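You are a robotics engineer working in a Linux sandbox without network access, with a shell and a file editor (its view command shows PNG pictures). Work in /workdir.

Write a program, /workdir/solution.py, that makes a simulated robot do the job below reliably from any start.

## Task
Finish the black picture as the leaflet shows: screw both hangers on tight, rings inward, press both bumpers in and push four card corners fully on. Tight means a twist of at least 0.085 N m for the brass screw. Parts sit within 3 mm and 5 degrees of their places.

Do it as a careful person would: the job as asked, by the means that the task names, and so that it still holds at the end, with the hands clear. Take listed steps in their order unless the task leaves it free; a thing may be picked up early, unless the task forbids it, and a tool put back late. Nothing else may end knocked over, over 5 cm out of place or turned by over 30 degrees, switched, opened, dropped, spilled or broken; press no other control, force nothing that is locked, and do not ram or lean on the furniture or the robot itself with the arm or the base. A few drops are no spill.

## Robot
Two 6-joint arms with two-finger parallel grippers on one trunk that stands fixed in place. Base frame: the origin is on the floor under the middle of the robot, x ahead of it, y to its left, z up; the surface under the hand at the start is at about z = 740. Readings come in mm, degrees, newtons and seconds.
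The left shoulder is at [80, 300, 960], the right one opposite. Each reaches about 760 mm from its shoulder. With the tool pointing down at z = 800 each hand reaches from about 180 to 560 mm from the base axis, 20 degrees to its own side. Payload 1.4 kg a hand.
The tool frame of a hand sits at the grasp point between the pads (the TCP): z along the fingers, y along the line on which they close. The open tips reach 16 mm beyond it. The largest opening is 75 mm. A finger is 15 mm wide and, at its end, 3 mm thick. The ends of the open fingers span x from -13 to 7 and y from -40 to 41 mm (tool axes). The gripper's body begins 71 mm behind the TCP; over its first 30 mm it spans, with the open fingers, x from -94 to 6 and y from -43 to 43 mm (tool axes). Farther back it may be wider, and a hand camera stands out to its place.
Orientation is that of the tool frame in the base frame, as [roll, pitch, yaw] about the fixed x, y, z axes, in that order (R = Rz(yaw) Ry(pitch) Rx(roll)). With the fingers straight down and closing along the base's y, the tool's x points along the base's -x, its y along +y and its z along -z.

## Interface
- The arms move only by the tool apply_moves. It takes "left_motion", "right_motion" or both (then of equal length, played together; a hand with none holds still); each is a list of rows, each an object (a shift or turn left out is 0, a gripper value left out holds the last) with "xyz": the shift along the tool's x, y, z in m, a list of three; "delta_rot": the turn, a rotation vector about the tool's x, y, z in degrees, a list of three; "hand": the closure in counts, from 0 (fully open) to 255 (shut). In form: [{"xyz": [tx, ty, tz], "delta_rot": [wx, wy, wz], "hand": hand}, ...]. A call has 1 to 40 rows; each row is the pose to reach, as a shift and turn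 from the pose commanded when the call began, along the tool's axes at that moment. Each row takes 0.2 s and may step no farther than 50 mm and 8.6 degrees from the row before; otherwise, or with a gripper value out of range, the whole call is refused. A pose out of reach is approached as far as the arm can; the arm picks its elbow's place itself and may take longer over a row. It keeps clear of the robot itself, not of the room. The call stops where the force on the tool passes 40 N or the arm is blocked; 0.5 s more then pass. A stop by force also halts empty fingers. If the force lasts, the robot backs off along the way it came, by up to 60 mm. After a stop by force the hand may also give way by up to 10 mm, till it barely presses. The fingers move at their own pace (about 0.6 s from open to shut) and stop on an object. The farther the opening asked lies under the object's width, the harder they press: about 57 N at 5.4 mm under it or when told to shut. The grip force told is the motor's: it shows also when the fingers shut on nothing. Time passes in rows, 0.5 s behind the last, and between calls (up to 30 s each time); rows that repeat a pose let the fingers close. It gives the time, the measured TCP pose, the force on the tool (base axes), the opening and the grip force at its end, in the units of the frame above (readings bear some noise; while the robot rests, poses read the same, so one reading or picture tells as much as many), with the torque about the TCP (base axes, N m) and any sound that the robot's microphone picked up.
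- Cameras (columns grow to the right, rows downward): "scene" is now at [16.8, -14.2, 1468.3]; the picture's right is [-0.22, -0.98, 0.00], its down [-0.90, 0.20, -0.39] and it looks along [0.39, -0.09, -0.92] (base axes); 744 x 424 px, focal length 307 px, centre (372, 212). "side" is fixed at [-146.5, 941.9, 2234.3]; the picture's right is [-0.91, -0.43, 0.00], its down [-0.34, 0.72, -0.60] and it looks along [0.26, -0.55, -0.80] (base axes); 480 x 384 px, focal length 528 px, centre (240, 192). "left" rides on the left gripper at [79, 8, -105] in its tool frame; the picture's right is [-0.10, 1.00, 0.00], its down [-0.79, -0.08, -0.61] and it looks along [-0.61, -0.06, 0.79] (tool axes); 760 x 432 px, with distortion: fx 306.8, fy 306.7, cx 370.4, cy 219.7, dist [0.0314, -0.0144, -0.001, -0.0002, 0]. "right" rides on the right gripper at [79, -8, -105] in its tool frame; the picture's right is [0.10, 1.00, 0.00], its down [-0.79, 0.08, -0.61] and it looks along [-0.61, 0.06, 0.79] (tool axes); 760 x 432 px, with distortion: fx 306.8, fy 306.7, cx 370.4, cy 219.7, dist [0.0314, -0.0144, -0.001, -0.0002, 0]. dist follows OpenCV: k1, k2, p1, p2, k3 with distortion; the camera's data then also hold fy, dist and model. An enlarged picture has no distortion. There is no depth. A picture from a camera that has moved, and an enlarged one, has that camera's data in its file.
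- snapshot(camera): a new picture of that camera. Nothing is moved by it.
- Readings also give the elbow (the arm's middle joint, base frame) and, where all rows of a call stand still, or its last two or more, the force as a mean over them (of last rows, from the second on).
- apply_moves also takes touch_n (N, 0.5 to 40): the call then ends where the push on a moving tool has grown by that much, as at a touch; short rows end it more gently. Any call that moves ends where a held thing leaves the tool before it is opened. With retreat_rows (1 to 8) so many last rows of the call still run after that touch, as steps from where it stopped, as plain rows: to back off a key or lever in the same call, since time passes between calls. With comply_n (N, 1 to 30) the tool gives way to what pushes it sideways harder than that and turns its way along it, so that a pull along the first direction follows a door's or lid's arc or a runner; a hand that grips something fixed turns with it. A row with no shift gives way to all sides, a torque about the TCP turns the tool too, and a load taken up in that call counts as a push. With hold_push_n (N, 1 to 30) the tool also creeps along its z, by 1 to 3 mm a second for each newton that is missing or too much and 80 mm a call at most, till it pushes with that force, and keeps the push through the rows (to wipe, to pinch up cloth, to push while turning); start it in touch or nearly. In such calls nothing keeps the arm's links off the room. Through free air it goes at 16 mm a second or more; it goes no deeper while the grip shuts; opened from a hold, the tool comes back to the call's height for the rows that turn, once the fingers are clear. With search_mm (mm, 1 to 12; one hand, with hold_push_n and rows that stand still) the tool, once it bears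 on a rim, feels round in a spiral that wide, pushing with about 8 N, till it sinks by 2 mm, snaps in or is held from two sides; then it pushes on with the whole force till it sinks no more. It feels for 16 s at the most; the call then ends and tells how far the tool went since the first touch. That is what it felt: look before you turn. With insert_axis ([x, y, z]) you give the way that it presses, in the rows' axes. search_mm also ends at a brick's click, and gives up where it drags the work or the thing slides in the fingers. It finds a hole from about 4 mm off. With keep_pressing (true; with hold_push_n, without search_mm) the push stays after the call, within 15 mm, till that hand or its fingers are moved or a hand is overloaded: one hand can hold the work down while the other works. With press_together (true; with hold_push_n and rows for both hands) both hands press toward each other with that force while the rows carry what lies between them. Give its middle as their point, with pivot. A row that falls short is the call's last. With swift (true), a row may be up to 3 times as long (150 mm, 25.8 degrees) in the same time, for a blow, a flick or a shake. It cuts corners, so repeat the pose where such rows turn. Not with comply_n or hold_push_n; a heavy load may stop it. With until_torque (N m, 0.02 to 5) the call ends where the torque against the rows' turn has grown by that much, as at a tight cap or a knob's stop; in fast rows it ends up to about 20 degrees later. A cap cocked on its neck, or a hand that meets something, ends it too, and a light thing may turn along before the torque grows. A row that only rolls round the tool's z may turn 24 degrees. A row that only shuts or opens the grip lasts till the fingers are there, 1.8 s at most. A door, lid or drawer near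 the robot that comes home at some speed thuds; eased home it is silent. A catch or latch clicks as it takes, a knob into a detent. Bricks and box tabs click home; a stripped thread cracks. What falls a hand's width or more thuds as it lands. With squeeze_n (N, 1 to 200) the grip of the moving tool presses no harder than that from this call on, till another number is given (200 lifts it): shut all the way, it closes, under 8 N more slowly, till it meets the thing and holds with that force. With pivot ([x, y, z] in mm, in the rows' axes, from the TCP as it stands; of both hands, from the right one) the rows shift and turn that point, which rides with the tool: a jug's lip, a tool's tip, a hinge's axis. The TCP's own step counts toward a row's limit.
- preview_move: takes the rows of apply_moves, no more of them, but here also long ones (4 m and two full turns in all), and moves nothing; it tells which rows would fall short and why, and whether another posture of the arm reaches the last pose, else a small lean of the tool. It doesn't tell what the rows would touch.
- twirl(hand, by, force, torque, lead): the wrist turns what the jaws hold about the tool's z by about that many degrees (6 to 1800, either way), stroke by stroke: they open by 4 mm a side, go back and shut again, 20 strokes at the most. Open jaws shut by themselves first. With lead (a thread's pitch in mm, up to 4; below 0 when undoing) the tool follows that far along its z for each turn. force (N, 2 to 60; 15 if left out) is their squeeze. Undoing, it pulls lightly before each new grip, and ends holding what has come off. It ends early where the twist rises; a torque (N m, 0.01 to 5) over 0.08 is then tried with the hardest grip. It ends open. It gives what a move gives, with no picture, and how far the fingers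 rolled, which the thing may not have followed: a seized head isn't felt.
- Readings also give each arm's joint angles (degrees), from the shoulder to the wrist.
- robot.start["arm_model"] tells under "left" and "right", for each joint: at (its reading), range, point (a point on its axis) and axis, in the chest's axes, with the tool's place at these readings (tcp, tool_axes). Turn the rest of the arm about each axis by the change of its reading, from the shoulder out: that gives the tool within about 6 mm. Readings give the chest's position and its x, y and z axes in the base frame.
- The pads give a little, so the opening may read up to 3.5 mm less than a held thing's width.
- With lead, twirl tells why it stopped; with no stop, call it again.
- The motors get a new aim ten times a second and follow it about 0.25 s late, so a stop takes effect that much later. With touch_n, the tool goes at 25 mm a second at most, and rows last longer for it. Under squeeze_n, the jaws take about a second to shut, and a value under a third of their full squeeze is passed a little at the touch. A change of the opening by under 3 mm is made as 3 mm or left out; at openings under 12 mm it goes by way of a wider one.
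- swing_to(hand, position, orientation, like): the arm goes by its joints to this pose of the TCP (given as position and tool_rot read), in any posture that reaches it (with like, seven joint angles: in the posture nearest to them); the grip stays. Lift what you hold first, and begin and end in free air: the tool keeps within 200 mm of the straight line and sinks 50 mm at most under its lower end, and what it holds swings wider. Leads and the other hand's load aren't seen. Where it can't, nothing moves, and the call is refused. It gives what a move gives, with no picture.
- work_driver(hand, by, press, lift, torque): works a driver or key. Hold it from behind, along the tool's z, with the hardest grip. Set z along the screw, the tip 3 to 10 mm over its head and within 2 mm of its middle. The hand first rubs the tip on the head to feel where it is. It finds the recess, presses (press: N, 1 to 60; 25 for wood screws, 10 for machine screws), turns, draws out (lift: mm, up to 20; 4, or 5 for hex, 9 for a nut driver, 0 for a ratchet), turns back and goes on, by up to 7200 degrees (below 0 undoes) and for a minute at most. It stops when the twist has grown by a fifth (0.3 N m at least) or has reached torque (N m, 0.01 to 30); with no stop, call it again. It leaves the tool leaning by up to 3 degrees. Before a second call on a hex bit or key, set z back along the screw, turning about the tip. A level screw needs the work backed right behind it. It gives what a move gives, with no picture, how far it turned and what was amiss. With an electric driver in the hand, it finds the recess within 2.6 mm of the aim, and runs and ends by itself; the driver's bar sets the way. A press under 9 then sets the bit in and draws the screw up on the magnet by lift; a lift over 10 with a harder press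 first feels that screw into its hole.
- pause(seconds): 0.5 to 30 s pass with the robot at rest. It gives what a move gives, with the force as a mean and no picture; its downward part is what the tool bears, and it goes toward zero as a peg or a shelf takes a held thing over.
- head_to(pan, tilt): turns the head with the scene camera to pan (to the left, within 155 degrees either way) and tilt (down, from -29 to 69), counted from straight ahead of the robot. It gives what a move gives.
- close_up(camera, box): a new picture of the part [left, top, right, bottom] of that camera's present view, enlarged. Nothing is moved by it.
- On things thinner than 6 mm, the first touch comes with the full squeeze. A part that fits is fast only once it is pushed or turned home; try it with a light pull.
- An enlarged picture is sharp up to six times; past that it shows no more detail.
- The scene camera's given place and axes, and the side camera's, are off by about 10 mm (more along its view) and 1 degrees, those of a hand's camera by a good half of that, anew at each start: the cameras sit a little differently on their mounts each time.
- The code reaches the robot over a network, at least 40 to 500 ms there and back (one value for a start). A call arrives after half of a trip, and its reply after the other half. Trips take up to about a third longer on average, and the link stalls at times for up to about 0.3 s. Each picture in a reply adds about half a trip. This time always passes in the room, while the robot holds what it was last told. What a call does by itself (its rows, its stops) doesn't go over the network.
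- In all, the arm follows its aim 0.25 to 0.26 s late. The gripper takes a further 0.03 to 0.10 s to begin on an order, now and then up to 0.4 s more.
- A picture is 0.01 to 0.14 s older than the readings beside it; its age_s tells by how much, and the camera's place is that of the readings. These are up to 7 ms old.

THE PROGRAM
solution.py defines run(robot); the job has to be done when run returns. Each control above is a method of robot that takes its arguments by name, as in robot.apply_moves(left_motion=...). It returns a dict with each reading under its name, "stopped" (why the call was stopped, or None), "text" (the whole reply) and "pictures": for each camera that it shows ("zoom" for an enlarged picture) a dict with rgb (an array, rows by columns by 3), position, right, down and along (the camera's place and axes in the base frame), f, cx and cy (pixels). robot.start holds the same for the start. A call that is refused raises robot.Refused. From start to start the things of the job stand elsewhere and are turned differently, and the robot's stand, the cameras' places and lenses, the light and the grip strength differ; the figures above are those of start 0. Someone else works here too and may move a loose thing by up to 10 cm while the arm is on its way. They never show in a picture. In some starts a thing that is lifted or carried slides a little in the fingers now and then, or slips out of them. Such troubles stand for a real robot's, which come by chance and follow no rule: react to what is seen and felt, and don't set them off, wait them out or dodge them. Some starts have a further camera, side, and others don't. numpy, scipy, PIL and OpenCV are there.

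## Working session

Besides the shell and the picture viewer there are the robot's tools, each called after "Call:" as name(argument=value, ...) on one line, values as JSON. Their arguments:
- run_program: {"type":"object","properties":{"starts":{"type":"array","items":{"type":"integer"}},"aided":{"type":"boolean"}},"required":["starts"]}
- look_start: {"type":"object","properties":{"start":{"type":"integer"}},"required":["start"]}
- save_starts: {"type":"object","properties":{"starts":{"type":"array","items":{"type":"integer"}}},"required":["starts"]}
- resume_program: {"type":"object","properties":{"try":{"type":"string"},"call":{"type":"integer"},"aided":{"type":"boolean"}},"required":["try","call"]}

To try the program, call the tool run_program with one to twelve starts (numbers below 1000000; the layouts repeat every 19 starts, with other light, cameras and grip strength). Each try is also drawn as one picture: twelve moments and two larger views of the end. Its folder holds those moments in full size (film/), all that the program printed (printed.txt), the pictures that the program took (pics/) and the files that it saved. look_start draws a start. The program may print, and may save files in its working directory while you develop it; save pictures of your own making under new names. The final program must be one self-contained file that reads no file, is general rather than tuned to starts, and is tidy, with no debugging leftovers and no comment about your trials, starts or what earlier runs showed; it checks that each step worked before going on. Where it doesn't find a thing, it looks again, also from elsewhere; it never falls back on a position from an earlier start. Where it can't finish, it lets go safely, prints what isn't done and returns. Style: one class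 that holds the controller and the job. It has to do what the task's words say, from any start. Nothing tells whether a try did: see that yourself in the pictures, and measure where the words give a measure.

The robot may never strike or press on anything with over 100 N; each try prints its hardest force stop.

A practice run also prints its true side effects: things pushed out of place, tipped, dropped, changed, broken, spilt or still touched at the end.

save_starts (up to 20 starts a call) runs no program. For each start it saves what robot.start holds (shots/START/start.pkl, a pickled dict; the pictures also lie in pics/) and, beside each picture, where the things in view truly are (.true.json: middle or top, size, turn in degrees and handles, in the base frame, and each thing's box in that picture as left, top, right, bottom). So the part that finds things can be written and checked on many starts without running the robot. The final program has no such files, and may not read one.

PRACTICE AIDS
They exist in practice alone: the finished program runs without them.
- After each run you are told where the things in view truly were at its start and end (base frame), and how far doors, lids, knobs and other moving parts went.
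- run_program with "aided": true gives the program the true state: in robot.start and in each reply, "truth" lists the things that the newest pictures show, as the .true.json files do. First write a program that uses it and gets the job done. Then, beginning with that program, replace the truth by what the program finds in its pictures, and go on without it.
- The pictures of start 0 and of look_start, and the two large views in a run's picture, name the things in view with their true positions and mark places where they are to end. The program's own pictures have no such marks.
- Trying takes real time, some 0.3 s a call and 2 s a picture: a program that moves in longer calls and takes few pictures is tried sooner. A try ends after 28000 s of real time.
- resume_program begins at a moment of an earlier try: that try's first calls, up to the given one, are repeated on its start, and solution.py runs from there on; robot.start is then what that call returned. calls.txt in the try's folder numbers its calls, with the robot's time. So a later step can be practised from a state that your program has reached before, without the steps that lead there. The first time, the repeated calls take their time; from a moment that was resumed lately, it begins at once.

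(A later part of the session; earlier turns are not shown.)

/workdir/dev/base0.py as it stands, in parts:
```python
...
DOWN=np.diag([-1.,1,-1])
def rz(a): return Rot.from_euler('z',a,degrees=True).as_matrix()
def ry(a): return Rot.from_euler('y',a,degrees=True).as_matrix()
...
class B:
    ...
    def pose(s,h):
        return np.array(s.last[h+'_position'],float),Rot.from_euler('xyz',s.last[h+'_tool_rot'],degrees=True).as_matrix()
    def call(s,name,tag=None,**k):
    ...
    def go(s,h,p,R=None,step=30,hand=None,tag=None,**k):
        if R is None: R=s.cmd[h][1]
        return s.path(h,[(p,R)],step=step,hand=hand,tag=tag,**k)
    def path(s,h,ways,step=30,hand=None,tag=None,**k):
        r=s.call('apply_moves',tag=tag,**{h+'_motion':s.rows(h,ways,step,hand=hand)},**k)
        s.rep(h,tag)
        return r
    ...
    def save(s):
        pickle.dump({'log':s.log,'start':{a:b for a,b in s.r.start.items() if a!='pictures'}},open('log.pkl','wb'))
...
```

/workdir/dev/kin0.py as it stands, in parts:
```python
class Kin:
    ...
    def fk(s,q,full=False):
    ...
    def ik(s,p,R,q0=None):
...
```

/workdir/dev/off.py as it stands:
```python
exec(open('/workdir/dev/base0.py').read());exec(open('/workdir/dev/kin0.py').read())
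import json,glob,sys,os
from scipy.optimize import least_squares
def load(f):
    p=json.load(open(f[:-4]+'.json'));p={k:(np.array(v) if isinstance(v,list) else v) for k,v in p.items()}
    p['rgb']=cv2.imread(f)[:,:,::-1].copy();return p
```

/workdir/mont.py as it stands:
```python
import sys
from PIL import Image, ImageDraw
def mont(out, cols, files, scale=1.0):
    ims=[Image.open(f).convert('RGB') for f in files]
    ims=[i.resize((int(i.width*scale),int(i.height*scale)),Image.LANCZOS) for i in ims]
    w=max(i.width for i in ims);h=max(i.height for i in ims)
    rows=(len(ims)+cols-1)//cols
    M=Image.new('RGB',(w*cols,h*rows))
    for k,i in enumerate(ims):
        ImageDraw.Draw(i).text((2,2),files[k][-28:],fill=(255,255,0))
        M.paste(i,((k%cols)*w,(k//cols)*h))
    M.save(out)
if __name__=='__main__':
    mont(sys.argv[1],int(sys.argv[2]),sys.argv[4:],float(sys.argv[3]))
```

```bash
cd /workdir; cat >> dev/off.py <<'EOF'
class Cam:
    def __init__(s,p):
        s.rgb=p.get('rgb');s.p=np.array(p['position'],float);s.R=Rot.from_matrix(np.array([p['right'],p['down'],p['along']]).T).as_matrix()
        s.K=np.array([[p['f'],0,p['cx']-.5],[0,p.get('fy',p['f']),p['cy']-.5],[0,0,1.]]);s.d=np.array(p.get('dist',[0]*5),float)
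    def proj(s,P,p=None,R=None):
        X=(np.atleast_2d(P)-(s.p if p is None else p))@(s.R if R is None else R)
        z=np.maximum(X[:,2],1);x,y=X[:,0]/z,X[:,1]/z;r=np.minimum(x*x+y*y,2.6);k1,k2,p1,p2,_=s.d
        g=1+k1*r+k2*r*r
        return np.c_[s.K[0,0]*(x*g+2*p1*x*y+p2*(r+2*x*x))+s.K[0,2],s.K[1,1]*(y*g+p1*(r+2*y*y)+2*p2*x*y)+s.K[1,2]]
    def ray(s,uv):
        u=cv2.undistortPoints(np.array(uv,float).reshape(-1,1,2),s.K,s.d).reshape(-1,2)
        d=np.c_[u,np.ones(len(u))]@s.R.T;return d/np.linalg.norm(d,axis=1)[:,None]
    def at(s,uv,z):
        d=s.ray(uv);return s.p+d*((z-s.p[2])/d[:,2])[:,None]
    def samp(s,P,img=None):
        uv=s.proj(P.reshape(-1,3)).reshape(P.shape[:-1]+(2,)).astype(np.float32)
        return cv2.remap(s.rgb if img is None else img,uv[...,0],uv[...,1],cv2.INTER_LINEAR)
    def fit(s,P,uv,sc=.5):
        f=lambda x:(s.proj(P,s.p+x[:3],Rot.from_rotvec(x[3:]/200).as_matrix()@s.R)-uv).ravel()
        r=least_squares(f,np.zeros(6),loss='soft_l1',f_scale=2)
        r=least_squares(f,r.x,loss='cauchy',f_scale=sc)
        s.p=s.p+r.x[:3];s.R=Rot.from_rotvec(r.x[3:]/200).as_matrix()@s.R
        return np.linalg.norm(r.fun.reshape(-1,2),axis=1)
_T=None
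def frame_loc(c,C):
    global _T
    if _T is None:
        p=load('/workdir/runs/002_start0/pics/006_zoom.png')
        g=(p['rgb'].max(2)<90).astype(np.uint8);n,l,st,ce=cv2.connectedComponentsWithStats(g)
        src=[ce[np.argmin(np.linalg.norm(ce-u,axis=1))] for u in ([238,169],[474,125],[356,347],[446,328])]+[[200,67],[464.5,20],[553.5,329],[254,389]]
        dst=np.float32([[14,89],[186,89],[70,235],[130,235],[0,0],[200,0],[200,250],[0,250]])+40
        H=cv2.findHomography(np.float32(src),dst)[0]
        _T=cv2.warpPerspective(cv2.GaussianBlur(p['rgb'],(0,0),.7),H,(281,331))
    i,j=np.mgrid[:331,:281];G=np.dstack([C[0]+165-i,C[1]+140-j,0*i+824.]).astype(float)
    hp=lambda a:(lambda a:a-cv2.GaussianBlur(a,(0,0),5))(np.log(a.astype(np.float32)+20))
    T=hp(_T)
    for rad,hs in ((34,20),(10,13),(4,11),(3,11)):
        W0=c.samp(G);W=hp(W0);P=[];U=[];W=np.pad(W,((40,40),(40,40),(0,0)))
        for y in range(54,280,13):
            for x in range(54,230,13):
                t=T[y-hs:y+hs+1,x-hs:x+hs+1]
                gx,gy=np.gradient(t.sum(2));e=np.linalg.eigvalsh([[np.mean(gx*gx),np.mean(gx*gy)],[np.mean(gx*gy),np.mean(gy*gy)]])
                if e[0]<.15*e[1]:continue
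                m=cv2.matchTemplate(W[40+y-hs-rad:40+y+hs+rad+1,40+x-hs-rad:40+x+hs+rad+1],t,cv2.TM_CCOEFF_NORMED)
                _,v,_,(a,b)=cv2.minMaxLoc(m)
                if v<(.5 if rad>20 else .7) or not(0<a<2*rad and 0<b<2*rad):continue
                da=.5*(m[b,a-1]-m[b,a+1])/(m[b,a-1]-2*v+m[b,a+1]);db=.5*(m[b-1,a]-m[b+1,a])/(m[b-1,a]-2*v+m[b+1,a])
                P.append(G[y,x]);U.append(G[y,x]-[b+db-rad,a+da-rad,0])
        if len(P)<8:return None
        P=np.array(P);U=c.proj(np.array(U));r=c.fit(P,U)
    k=r<1
    return (P[k],U[k],np.median(r)) if k.sum()>20 else None
EOF
cat > dev/t3.py <<'EOF'
exec(open('dev/off.py').read())
for run in ('004_start0','004_start18','004_start19'):
    LL=pickle.load(open(f'runs/{run}/log.pkl','rb'));L=[e for e in LL['log'] if e['name']=='snapshot']
    F=sorted(glob.glob(f'runs/{run}/pics/*.png'));F=[f for f in F if '000_' not in f]
    out=[]
    for e,f in zip(L,F):
        h=list(e['pictures'])[0];c=Cam(load(f));p0,R0=c.p.copy(),c.R.copy()
        r=frame_loc(c,(350,-66))
        if r is None:continue
        s=e['state'];tp=np.array(s[h+'_position']);tR=Rot.from_euler('xyz',s[h+'_tool_rot'],degrees=True).as_matrix()
        q=np.array(s[h+'_joint angles'])[[0,1,3,4,5,6]]
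        D=c.R@R0.T
        if run=='004_start0':print(h[0],q.round(0),len(r[0]),'%.2f'%r[2],'dcam',(c.p-p0).round(1),'dtcp',(c.p+D@(tp-p0)-tp).round(1),'rot',Rot.from_matrix(D).as_rotvec(degrees=True).round(1),(tR.T@(p0-tp)).round(1))
        c.rgb=None
        out.append(dict(h=h,q=q,tp=tp,tR=tR,p0=p0,R0=R0,p=c.p,R=c.R,P=r[0],U=r[1],K=c.K,d=c.d,cmd=e['cmd'][h]))
    pickle.dump((out,LL['start']['arm_model']),open(f'dev/cal_{run}.pkl','wb'))
EOF
time python3 dev/t3.py
```

```text
r [ 30.  -1. 121.  43.  81.  74.] 151 0.12 dcam [-8.  -8.1  1.7] dtcp [-6.4 -2.   2.1] rot [ 1.2 -0.5  2.8] [  79.6   -8.7 -104. ]
r [ 33.  -5. 129.  34.  83.  22.] 141 0.11 dcam [ -0.6 -11.3  -0.3] dtcp [-3.2 -5.7  0.8] rot [ 0.5 -0.3  2.9] [  79.9   -8.5 -103.9]
r [ 39.   9.  96.  69.  89. -16.] 159 0.10 dcam [ 6.1 -8.5  0.1] dtcp [ 1.8 -4.7  1.1] rot [1.1 0.6 2.5] [  79.4   -7.3 -103.7]
r [ 13.  17. 108.  56.  57.  87.] 143 0.12 dcam [-10.   -5.2   6.1] dtcp [-5.3  0.8  6.4] rot [ 2.4 -2.   2.1] [  78.6   -8.1 -103.7]
r [ 22.  -4. 114.  53.  67. 105.] 155 0.11 dcam [-9.9 -4.   5.1] dtcp [-6.   1.   5.5] rot [ 1.6 -1.5  2.4] [  78.3   -8.2 -103.4]
r [ 57.  14. 104.  59. 111. 105.] 146 0.13 dcam [-8.9 -4.   1.7] dtcp [-8.1  0.1 -1. ] rot [0.5 1.4 2.3] [  79.1   -8.1 -103.5]
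r [ 33.  10. 110.  48.  87.  61.] 135 0.11 dcam [-6.4 -8.6  2.3] dtcp [-6.  -2.4  2. ] rot [1.2 0.1 2.8] [  79.2   -8.5 -103.7]
r [ 54.  34.  80.  76. 112.  81.] 142 0.14 dcam [-5.3 -4.3  3.7] dtcp [-5.9 -0.1 -0.3] rot [1.  1.8 1.8] [  79.5   -8.1 -103.8]
r [ 27.  20.  85.  76.  74. 112.] 148 0.12 dcam [-9.3  0.8  7.3] dtcp [-5.3  4.8  5.7] rot [ 1.9 -0.9  2.4] [  78.9   -7.8 -103.2]
r [ 18.  14. 108.  53.  66.  75.] 150 0.13 dcam [-9.4 -6.7  4. ] dtcp [-6.2 -0.2  4.7] rot [ 2.1 -1.3  2.5] [  78.7   -8.3 -103.5]
r [ 32.  13. 101.  60.  82.  60.] 144 0.11 dcam [-5.3 -8.8  2.9] dtcp [-5.  -2.7  2.7] rot [1.5 0.  2.5] [  79.    -8.3 -103.8]
r [ 22.   1. 126.  34.  67.  17.] 138 0.13 dcam [ -1.2 -10.4  -2.2] dtcp [-3.4 -4.6  0.6] rot [ 1.  -1.1  3. ] [  79.7   -8.5 -104.4]
r [47. 21. 83. 79. 97. 43.] 155 0.11 dcam [-0.8 -8.4  4.1] dtcp [-3.3 -2.8  2.3] rot [1.3 1.3 2.3] [  79.3   -8.  -103.8]
r [ 11.   4. 120.  47.  54.  84.] 154 0.11 dcam [-11.   -5.9   3.9] dtcp [-6.8  0.1  5.6] rot [ 2.  -2.1  2.3] [  78.    -8.1 -104.1]
r [44. 27. 80. 76. 97. 14.] 156 0.10 dcam [ 3.8 -9.1  2.3] dtcp [ 0.1 -4.2  1.6] rot [1.3 1.3 2.2] [  79.5   -7.7 -103.8]
r [ 55.  22.  83.  80. 107.   0.] 155 0.10 dcam [ 6.  -6.5  2.9] dtcp [ 1.1 -3.4  1.6] rot [0.6 1.8 1.9] [  79.7   -7.4 -103.5]
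r [26. 17. 95. 66. 73. 13.] 145 0.09 dcam [  0.7 -10.8  -1.1] dtcp [-1.6 -4.6  1.2] rot [ 1.8 -0.3  2.8] [  80.    -8.4 -103.5]
r [ 62.   4. 111.  59. 116.   0.] 154 0.11 dcam [ 4.6 -6.7  4. ] dtcp [-0.3 -4.7  1.4] rot [-0.4  1.7  2.1] [  79.7   -7.3 -104. ]
r [21. 31. 85. 76. 69. 94.] 140 0.14 dcam [-8.  -2.1  7.7] dtcp [-3.6  3.1  5.8] rot [ 2.5 -1.4  1.9] [  77.6   -7.7 -104.4]
r [37. 39. 71. 82. 95. 91.] 141 0.15 dcam [-5.8 -2.8  5.3] dtcp [-4.3  2.4  1.9] rot [2.2 0.6 1.9] [  79.5   -8.  -104.1]
r [ 55. -16. 134.  39. 109. -16.] 139 0.13 dcam [ 5.6 -7.3  2.8] dtcp [ 0.8 -5.   1.2] rot [-0.5  0.7  2.6] [  80.1   -7.2 -103.8]
r [ 56.  21.  96.  62. 112.   1.] 144 0.11 dcam [ 5.5 -7.3  3.2] dtcp [ 0.7 -4.6  1.1] rot [0.1 1.8 2.1] [  79.5   -7.5 -103.6]
r [ 61.  22.  99.  58. 117. -36.] 128 0.09 dcam [ 8.8 -3.   2.2] dtcp [ 3.6 -2.7  1.1] rot [-0.3  1.7  1.9] [  79.4   -7.2 -103.6]
r [ 45.   1. 117.  47.  97.  50.] 149 0.12 dcam [-4.7 -9.5  1.9] dtcp [-6.2 -3.2  0.9] rot [0.5 0.6 3.1] [  79.6   -8.6 -103.8]
r [30. 18. 92. 69. 80. 79.] 156 0.14 dcam [-8.4 -5.7  4.7] dtcp [-6.3  0.5  3.9] rot [ 1.9 -0.3  2.6] [  79.2   -8.1 -103.6]
r [ 16.  11. 109.  53.  61.  38.] 156 0.09 dcam [ -5.2 -10.   -0.7] dtcp [-4.7 -3.4  2.3] rot [ 1.9 -1.3  2.6] [  79.2   -8.5 -104.1]
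l [58. 33. 65. 75. 95. 84.] 148 0.14 dcam [12.9 11.4 -5.3] dtcp [ 9.1 18.7 -6.8] rot [ 5.2  2.6 -0.8] [  80.8    7.  -104.6]
l [ 38.  21. 105.  33.  71.  77.] 131 0.17 dcam [13.8  7.4 -4.3] dtcp [ 6.6 13.5 -9.7] rot [ 3.7  3.8 -0.7] [  79.3    6.9 -104.2]
l [45. 21. 94. 48. 79. 49.] 139 0.17 dcam [11.6 10.8  0.1] dtcp [ 5.6 16.7 -7.2] rot [ 4.1  3.4 -0.7] [  79.7    6.7 -104.3]
l [ 58.  30.  78.  63. 100. 102.] 151 0.15 dcam [ 14.2  12.1 -10.3] dtcp [10.7 19.5 -9.2] rot [ 5.3  2.6 -0.7] [  79.7    7.1 -104.7]
l [51. 47. 53. 82. 93. 97.] 137 0.16 dcam [12.9  9.5 -7.3] dtcp [ 8.8 16.6 -5.5] rot [ 4.6  2.8 -0.8] [  79.8    7.3 -104.9]
l [32. 53. 51. 80. 58. 49.] 123 0.16 dcam [14.4  4.9  2.5] dtcp [ 6.2 10.  -1. ] rot [ 2.6  3.7 -0.7] [  79.6    7.  -103.9]
l [ 58.  33.  75.  65. 100.  35.] 136 0.16 dcam [12.4 14.   2.2] dtcp [ 7.6 20.6 -5.1] rot [ 4.9  2.7 -0.8] [  79.2    6.9 -104.8]
l [ 44.  16. 119.  13.  79.  63.] 106 0.19 dcam [11.2 10.4 -5.2] dtcp [  6.2  15.  -13.4] rot [ 4.3  3.3 -0.8] [  78.7    7.1 -104.3]
l [ 63.  26. 100.  36. 113.  92.] 114 0.16 dcam [ 13.3  16.1 -11.5] dtcp [ 11.5  20.5 -12.4] rot [ 5.7  2.1 -0.8] [  79.8    7.2 -104.8]
l [ 54.  10. 123.  14.  95.  84.] 137 0.18 dcam [ 12.4  12.  -11.1] dtcp [  9.   17.3 -16. ] rot [ 5.1  2.6 -0.8] [  79.4    7.2 -104.2]
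l [38. 34. 80. 56. 65. 44.] 126 0.16 dcam [11.7  6.9  2.8] dtcp [ 4.1 12.5 -3.9] rot [ 3.4  3.7 -0.8] [  78.7    7.  -105. ]
real	1m45.009s
user	1m43.098s
sys	0m1.369s
```

```bash
cd /workdir; cat > dev/t4.py <<'EOF'
exec(open('dev/off.py').read())
def grav(K,q):
    p,R,A,P=K.fk(q,True)
    pts=[(P[1]+P[2])/2,(P[2]+P[3])/2,P[3],P[4],p+R@[-35,0,-90]];m=[1.47,.98,.47,.4,.75];first=[1,2,3,4,5]
    return np.array([sum(mm*9.81e-3*A[j]@np.cross(x-P[j],[0,0,-1]) for x,mm,f in zip(pts,m,first) if f>=j) for j in range(6)])
for run in ('004_start0','004_start18','004_start19'):
  out,am=pickle.load(open(f'dev/cal_{run}.pkl','rb'))
  for h in ('right','left'):
    O=[o for o in out if o['h']==h];K=Kin(am[h])
    for o in O:
        o['qq']=K.ik(o['tp'],o['tR'],o['q'])[0];o['g']=grav(K,o['q'])
    Rm=Rot.from_matrix([o['tR'].T@o['R0'] for o in O]).mean().as_matrix()
    A=np.vstack([np.c_[o['tR'],np.eye(3)] for o in O]);y=np.concatenate([o['p0']-o['tp'] for o in O]);sol=np.linalg.lstsq(A,y,rcond=None)[0]
    print(run,h,len(O),'given mount',sol,'res',np.std(A@sol-y))
    tm=np.array([79.3,8 if h=='left' else -8,-104.5])
    for name,w in (('off+mount',[1]*12+[0]*13),('+sag',[1]*12+[1]*4+[0]*9),('+base',[1]*22+[0]*3)):
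        w=np.array(w)
        def res(x,pr=True):
            x=x*w;r=[]
            for o in O:
                q=o['qq']+x[:6];q[1:5]+=x[12:16]*o['g'][1:5]*.1
                p,R=K.fk(q);Rb=Rot.from_rotvec(np.radians(x[19:22])*.3).as_matrix();p=K.pt[0]+Rb@(p-K.pt[0])+x[16:19];R=Rb@R
                pc=p+R@(tm+x[6:9]);Rc=R@Rot.from_rotvec(np.radians(x[9:12])*.3).as_matrix()@Rm
                r.append(np.r_[pc-o['p'],Rot.from_matrix(Rc@o['R'].T).as_rotvec()*300])
            r=np.array(r)
            return np.r_[r.ravel(),x*.1] if pr else r
        s=least_squares(res,np.zeros(25));r=res(s.x,False)
        print('  ',name,'res',r.std(0),'q',s.x[:6],'m',s.x[6:9],s.x[9:12]*.3,'sag',s.x[12:16]*.1,s.x[16:22] if w[16] else '')
EOF
time python3 dev/t4.py
```

```text
004_start0 right 26 given mount [  79.21   -7.73 -104.71   -0.23   -0.38   -1.08] res 0.26269716607905114
   off+mount res [0.67 0.66 0.62 0.82 0.76 0.99] q [-0.42 -0.24  0.91 -1.21 -1.26 -3.12] m [ 3.19 -2.7  -4.09] [-0.24  0.42  0.2 ] sag [0. 0. 0. 0.] 
   +sag res [0.67 0.63 0.42 0.77 0.62 0.99] q [-0.42 -0.68  0.6  -1.19 -1.27 -3.12] m [ 3.02 -2.66 -3.3 ] [-0.23  0.43  0.2 ] sag [0.05 0.04 0.69 0.08] 
   +base res [0.62 0.63 0.38 0.75 0.59 0.93] q [-0.3  -0.41  0.56 -1.25 -1.54 -3.02] m [ 2.88 -2.79 -2.88] [-0.22  0.44  0.23] sag [0.04 0.05 0.66 0.34] [ 0.57 -1.13  0.65 -0.48 -0.94 -0.09]
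004_start0 left 11 given mount [  79.16    7.6  -104.85   -0.1    -0.77   -0.17] res 0.34320136721977984
   off+mount res [1.15 3.32 2.23 1.81 1.93 0.93] q [-1.7   2.18 -1.94  5.54  0.74 -1.53] m [-3.85 -4.72 -0.98] [0.4  0.49 1.01] sag [0. 0. 0. 0.] 
   +sag res [1.11 3.41 1.64 2.23 1.31 0.92] q [-1.62  3.48 -1.94  5.37  0.79 -1.46] m [-4.39 -4.74 -1.75] [0.4  0.5  0.99] sag [-0.13  0.01 -0.   -0.35] 
   +base res [0.67 0.44 0.56 0.46 0.54 0.56] q [ 0.06  1.11 -0.81  4.83 -0.17 -0.37] m [ 1.51 -1.89  0.22] [ 0.18 -0.15  0.42] sag [-0.02  0.08  0.49  0.12] [20.81  4.15 -0.31  1.29 -1.18 -0.02]
004_start18 right 26 given mount [  79.2    -7.78 -104.75    0.3     0.55   -1.52] res 0.30391140566459457
   off+mount res [1.4  1.34 1.1  0.88 0.78 1.01] q [ 0.44  1.34 -1.79  1.59  2.59 -1.7 ] m [0.76 1.22 2.59] [ 0.18 -0.01 -0.4 ] sag [0. 0. 0. 0.] 
   +sag res [1.24 1.18 0.95 0.79 0.63 1.06] q [ 0.44  1.41 -4.79  1.61  2.58 -1.7 ] m [0.64 1.23 2.98] [ 0.16 -0.08 -0.4 ] sag [-0.01  0.55  0.36 -0.37] 
   +base res [0.68 0.74 0.41 0.69 0.47 0.92] q [ 0.56  0.2   0.87  0.68  2.22 -1.55] m [0.02 1.08 0.07] [ 0.15 -0.04 -0.35] sag [ 0.04 -0.06  0.84  0.74] [ 7.94  4.   -0.87  0.55 -2.79  0.17]
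004_start18 left 14 given mount [  79.36    7.72 -105.3     0.25    0.99   -0.45] res 0.3767241034810119
   off+mount res [1.41 2.67 2.2  0.71 0.96 1.75] q [-0.94  3.01 -2.71  3.9   1.37 -5.97] m [-3.19 -5.02  6.81] [-0.42 -0.13  1.48] sag [0. 0. 0. 0.] 
   +sag res [1.48 2.65 1.22 1.39 0.37 1.76] q [-0.92  4.41 -1.08  3.81  1.4  -5.94] m [-3.33 -5.05  6.31] [-0.41 -0.13  1.47] sag [-0.15 -0.3  -0.04 -0.18] 
   +base res [0.51 0.66 0.41 0.43 0.35 0.79] q [-0.22  0.53 -1.32  3.01  0.52 -5.29] m [-3.39 -3.77  5.3 ] [-0.42 -0.07  1.16] sag [0.   0.31 0.41 0.29] [13.28 -5.96 -2.75  2.24 -3.17  0.07]
004_start19 right 26 given mount [  79.15   -7.8  -104.94    0.41    0.14   -1.19] res 0.19344330108331995
   off+mount res [0.61 0.53 0.66 0.73 0.83 0.84] q [-0.45 -0.33  0.89 -1.16 -1.35 -2.45] m [ 8.05 -2.71 -7.08] [0.08 0.07 0.2 ] sag [0. 0. 0. 0.] 
   +sag res [0.66 0.52 0.49 0.59 0.67 0.83] q [-0.43 -0.67  0.7  -1.23 -1.3  -2.43] m [ 7.82 -2.8  -6.6 ] [0.07 0.03 0.22] sag [ 0.05  0.03  0.61 -0.35] 
   +base res [0.52 0.49 0.43 0.6  0.67 0.78] q [-0.29 -0.06  0.23 -1.28 -1.33 -2.33] m [ 7.86 -2.82 -5.47] [0.08 0.07 0.24] sag [0.04 0.08 0.61 0.31] [-0.33 -1.15  0.87  0.77 -1.31 -0.08]
004_start19 left 14 given mount [  80.27    7.86 -104.66    0.87    0.15   -0.54] res 0.33123801203245506
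   off+mount res [1.24 3.21 1.99 1.28 2.5  0.72] q [-2.14  2.86 -3.3   6.    0.3  -2.57] m [-4.79 -1.9  -5.63] [ 0.05 -0.14  0.55] sag [0. 0. 0. 0.] 
   +sag res [1.1  3.07 1.3  2.06 1.89 0.74] q [ -2.12   3.51 -10.5    5.92   0.35  -2.56] m [-4.84 -1.8  -5.63] [ 0.07 -0.14  0.52] sag [-0.06  1.28  0.37 -0.53] 
   +base res [0.58 0.59 0.66 0.53 0.69 0.61] q [-0.1   1.87 -3.67  4.7  -0.14 -0.85] m [-3.55 -1.17 -6.34] [ 0.14 -0.28  0.26] sag [-0.04  0.6   0.49  0.28] [19.46  3.57 -0.16  0.19 -2.35  0.03]
real	0m14.366s
user	0m14.314s
sys	0m0.088s
```

```bash
cd /workdir; cat > dev/base1.py <<'EOF'
import sys
class TK(Kin):
    x=np.zeros(22)
    def grav(K,q):
        p,R,A,P=K.fk(q,True)
        pts=[(P[1]+P[2])/2,(P[2]+P[3])/2,P[3],P[4],p+R@[-35,0,-90]];m=[1.47,.98,.47,.4,.75];first=[1,2,3,4,5]
        return np.array([sum(mm*9.81e-3*A[j]@np.cross(x-P[j],[0,0,-1]) for x,mm,f in zip(pts,m,first) if f>=j) for j in range(6)])
    def true(K,q):
        x=K.x;q2=q+x[:6];q2[1:5]+=x[12:16]*K.grav(q)[1:5]
        p,R=K.fk(q2);Rb=Rot.from_rotvec(np.radians(x[19:22])*.3).as_matrix()
        return K.pt[0]+Rb@(p-K.pt[0])+x[16:19],Rb@R
    def nominal(K,p,R,q0):
        pn,Rn=np.array(p,float),R
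        for i in range(5):
            q0,e=K.ik(pn,Rn,q0);pt,Rt=K.true(q0);pn=pn+p-pt;Rn=R@Rt.T@Rn
        if e>1: print('unreachable',p,e)
        return pn,Rn,q0
class C(B):
    def __init__(s,robot):
        sys.stdout=open('out.txt','w',buffering=1)
        B.__init__(s,robot);s.K={h:TK(robot.start['arm_model'][h]) for h in('left','right')}
        s.K['right'].x=np.array([-0.3,-0.41,0.56,-1.25,-1.54,-3.02,2.88,-2.79,-2.88,-0.22,0.44,0.23,0.04,0.05,0.66,0.34,0.57,-1.13,0.65,-0.48,-0.94,-0.09])
        s.K['left'].x=np.array([0.06,1.11,-0.81,4.83,-0.17,-0.37,1.51,-1.89,0.22,0.18,-0.15,0.42,-0.02,0.08,0.49,0.12,20.81,4.15,-0.31,1.29,-1.18,-0.02])
    def q(s,h):
        return s.K[h].ik(*s.pose(h),np.array(s.last[h+'_joint angles'])[[0,1,3,4,5,6]])[0]
    def true(s,h): return s.K[h].true(s.q(h))
    def tgo(s,h,p,R,**k):
        pn,Rn,q=s.K[h].nominal(p,R,s.q(h));r=s.go(h,pn,Rn,**k);s.extra(r);return r
    def extra(s,r):
        for l in r['text'].split('\n'):
            if not l.startswith(('left_','right_','clock','chest','head','left joints','right joints')): print('   >>',l)
    def zoom(s,h,P,half=36):
        p,R=s.true(h);x=s.K[h].x;sg=1 if h=='right' else -1
        Rm=np.array([[.097*sg,.995,0],[-.787,.077*sg,-.612],[-.609,.059*sg,.791]]).T
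        X=(R@Rot.from_rotvec(np.radians(x[9:12])).as_matrix()@Rm).T@(np.array(P)-p-R@(np.array([79.3,-8*sg,-104.5])+x[6:9]))
        u,v=370.4+306.8*X[0]/X[2],219.7+306.8*X[1]/X[2]
        return s.call('close_up',camera=h,box=[int(max(0,u-half*1.76)),int(max(0,v-half)),int(min(760,u+half*1.76)),int(min(432,v+half))])
EOF
cat > dev/e3.py <<'EOF'
def run(robot):
    b=C(robot);h='right'
    for P,yaws in (([227,-336,760],(23,-67)),([311,-306,759],(0,)),([441,-325,759],(-30,)),([249,-518,748],(0,))):
        for yw in yaws:
            for tilt,off in ((28,[10,0,28]),(-25,[-8,0,50])):
                if tilt<0 and (P[0]>400 or yw==-67 or P[2]<750):continue
                R=rz(yw)@ry(-tilt)@DOWN
                p=np.array(P)-R@off+[0,0,20 if tilt>0 else 0]
                b.tgo(h,p+[0,0,60],R);b.tgo(h,p,R);b.zoom(h,P,45)
                b.tgo(h,p+[0,0,60],R)
    b.tgo(h,[250,-450,950],DOWN)
    R=ry(-45)@DOWN
    b.tgo(h,[320,-410,950],R);b.call('snapshot',camera=h)
    b.tgo(h,[320,-300,950],R)
    R=rz(-70)@ry(-40)@DOWN
    b.tgo(h,[390,-305,940],R);b.call('snapshot',camera=h)
    b.tgo(h,[330,-100,940],DOWN)
    R=rz(-90)@ry(-35)@DOWN
    b.tgo('left',[330,10,985],R);b.zoom('left',[330,-100,965],80);b.zoom('left',[330,-63,940],36)
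    b.tgo('left',[300,280,980],DOWN)
    R=rz(-90)@ry(-25)@DOWN
    b.tgo('left',[275,330,830],R);b.zoom('left',[275,308,770],100)
    b.tgo('left',[300,330,980],DOWN)
    rng=np.random.default_rng(0)
    for k in range(6):
        c=np.array([350,-130,880.])+rng.uniform(-30,30,3)*[1,1,.5]
        cmd=c.copy()
        if k%2:
            ways=[(c+d,DOWN) for d in np.array([[6,6,8],[-5,-5,-6],[4,4,4],[-3,-3,-3],[2,2,2],[-1,-1,-1],[0,0,0]])]
            b.path(h,ways,tag='dither')
        else: b.path(h,[(c,DOWN)]*3,tag='plain')
        for i in range(4):
            e=b.pose(h)[0]-c;print('   E',e);cmd=cmd-e*.8;b.path(h,[(cmd,DOWN)]*(1+k//2))
        print('   E',b.pose(h)[0]-c)
    b.save()
EOF
cat dev/base0.py dev/kin0.py dev/base1.py dev/e3.py > solution.py
```

```text
(no output)
```

Call:
run_program(starts=[0], aided=true)

```text
start 0: the program ran to its end; ended at 106 s after 72 calls; force stops 0; side effects: hang strap1 on the floor; picture: runs/005_start0/film.png
truly, at the start (base frame, mm): corner protector middle [275.0, 308.0, 754.0], turned 175.0 degrees; corner protector middle [267.0, 208.0, 754.0], turned 175.0 degrees; corner protector middle [382.0, 199.0, 754.0], turned 175.0 degrees; corner protector middle [391.0, 298.0, 754.0], turned 175.0 degrees; strap hanger middle [227.0, -336.0, 762.0], turned 23.0 degrees; strap hanger middle [274.0, -434.0, 762.0], turned 14.0 degrees; brass screw middle [311.0, -306.0, 759.0], turned 37.0 degrees; wall bumper middle [441.0, -325.0, 759.0], turned -62.0 degrees; brass screw middle [408.0, -333.0, 759.0], turned 83.0 degrees; wall bumper middle [249.0, -518.0, 748.0], turned -101.0 degrees; electric cross screwdriver middle [430.0, -410.0, 910.0], turned -90.0 degrees; way bar (green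 end pushed in: it drives in; red: o middle [425.0, -410.0, 859.0], slid to 5.0 (shut -5.0, open 5.0); black picture frame middle [350.0, -66.0, 813.0], turned -90.0 degrees; corner board middle [329.0, 253.0, 745.0], turned -95.0 degrees; electric cross screwdriver shaft middle [430.0, -411.0, 806.0], turned to -0.0 degrees (shut 0.0, open 360.0); picture cradle middle [350.0, -66.0, 777.0], turned -90.0 degrees
truly, at the end (base frame, mm): corner protector middle [275.0, 308.0, 754.0], turned 175.0 degrees; corner protector middle [267.0, 208.0, 754.0], turned 175.0 degrees; corner protector middle [382.0, 199.0, 754.0], turned 175.0 degrees; corner protector middle [391.0, 298.0, 754.0], turned 175.0 degrees; strap hanger middle [227.0, -336.0, 762.0], turned 23.0 degrees; brass screw middle [311.0, -306.0, 759.0], turned 37.0 degrees; wall bumper middle [441.0, -325.0, 759.0], turned -62.0 degrees; brass screw middle [408.0, -333.0, 759.0], turned 83.0 degrees; black picture frame middle [350.0, -66.0, 813.0], turned -90.0 degrees; picture cradle middle [350.0, -66.0, 777.0], turned -90.0 degrees; corner board middle [329.0, 253.0, 745.0], turned -95.0 degrees; hanger board middle [345.0, -381.0, 748.0], turned -90.0 degrees; hanger leaflet middle [669.0, -67.0, 873.0], turned -100.0 degrees; tool block middle [324.0, -457.0, 793.0], turned -40.0 degrees
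truly, parts that move: way bar (green end pushed in: it drives in; red: o slides from -5 (shut) to 5 (open) mm: 5 at the start, 5 to 5 on the way, 5 at the end; electric cross screwdriver shaft turns from 0 (shut) to 360 (open) degrees: -0 at the start, -0 to -0 on the way, -0 at the end
```

```bash
cd /workdir; D=$(ls -d runs/*|tail -1); grep -E ">>|unreach| E |dither|plain" $D/out.txt | cut -c1-150; F=$(ls $D/pics/*.png | grep -v 000_); echo $F | sed "s#$D/pics/##g"; python3 mont.py pics/m1.png 2 1 $(echo $F | cut -d' ' -f1-6);  python3 mont.py pics/m2.png 2 1 $(echo $F | cut -d' ' -f7-12)
```

```text
   >> right hand out of reach, approached as far as the arm can: row 3 (row 3: the arm would meet the robot's body; short by 10.0 mm and 0.0 degrees)
   >> right hand out of reach, approached as far as the arm can: row 3 (row 3: the arm would meet the robot's body; short by 8.0 mm and 0.0 degrees)
   >> heard: thud, thud
   >> heard: thud, thud
plain t67.1 r p [ 356.7 -145.2  887. ] err [-1.52 -1.39 20.77] rot [-0.2 -0.4 -0.2] F [-0.4, 0.6, 1.2] w 75.0 0.0 
   E [-1.52 -1.39 20.77]
   E [-0.52  0.21  2.87]
   E [ 0.38 -0.09  1.47]
   E [ 0.78 -0.59  0.97]
   E [ 0.48  0.81 -0.13]
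dither t73.5 r p [ 320.1 -113.5  908.8] err [-0.89 -2.3  16.42] rot [-0.2 -0.1 -0. ] F [-0.2, -1.4, -1.0] w 75.0 0.0 
   E [-0.89 -2.3  16.42]
   E [1.11 0.3  6.32]
   E [-0.29 -0.6   1.02]
   E [ 0.21 -0.2   0.62]
   E [-0.39 -0.2  -0.28]
plain t79.0 r p [ 355.4 -117.   897.6] err [-1.   -0.77 16.29] rot [-0.1 -0.5 -0.2] F [-2.6, -0.2, -0.1] w 75.0 0.0 
   E [-1.   -0.77 16.29]
   E [-0.5  -0.27  5.79]
   E [-0.4  -0.47  0.79]
   E [-0.7  -0.37 -0.61]
   E [0.3  0.23 0.39]
dither t85.8 r p [ 374.7 -111.9  882.3] err [-1.4  -0.85 17.22] rot [-0.3  0.  -0.2] F [-0.6, 0.1, 0.0] w 75.0 0.1 
   E [-1.4  -0.85 17.22]
   E [0.3  0.35 7.52]
   E [ 0.7  -0.05 -0.48]
   E [ 0.4   0.25 -0.28]
   E [-0.4  -0.25 -1.08]
plain t92.2 r p [ 371.6 -157.8  902.8] err [ 0.16  0.18 15.91] rot [-0.3 -0.1 -0.2] F [1.1, -0.2, -0.6] w 75.0 0.0 
   E [ 0.16  0.18 15.91]
   E [0.46 0.48 8.71]
   E [-0.34 -0.32  0.31]
   E [-0.34 -0.42  0.31]
   E [ 0.36 -0.32 -0.39]
dither t100.2 r p [ 330.5 -110.   897.3] err [-0.04 -1.79 16.06] rot [-0.3  0.  -0.2] F [-0.7, -0.2, 0.1] w 75.0 0.0 
   E [-0.04 -1.79 16.06]
   E [ 1.46 -0.79  6.76]
   E [-0.54 -0.49  1.36]
   E [-0.64 -0.49  0.16]
   E [-0.64 -0.49  0.16]
003_zoom.png 008_zoom.png 013_zoom.png 019_zoom.png 024_zoom.png 029_zoom.png 034_zoom.png 039_right.png 042_right.png 046_zoom.png 047_zoom.png 051_zoom.png
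```

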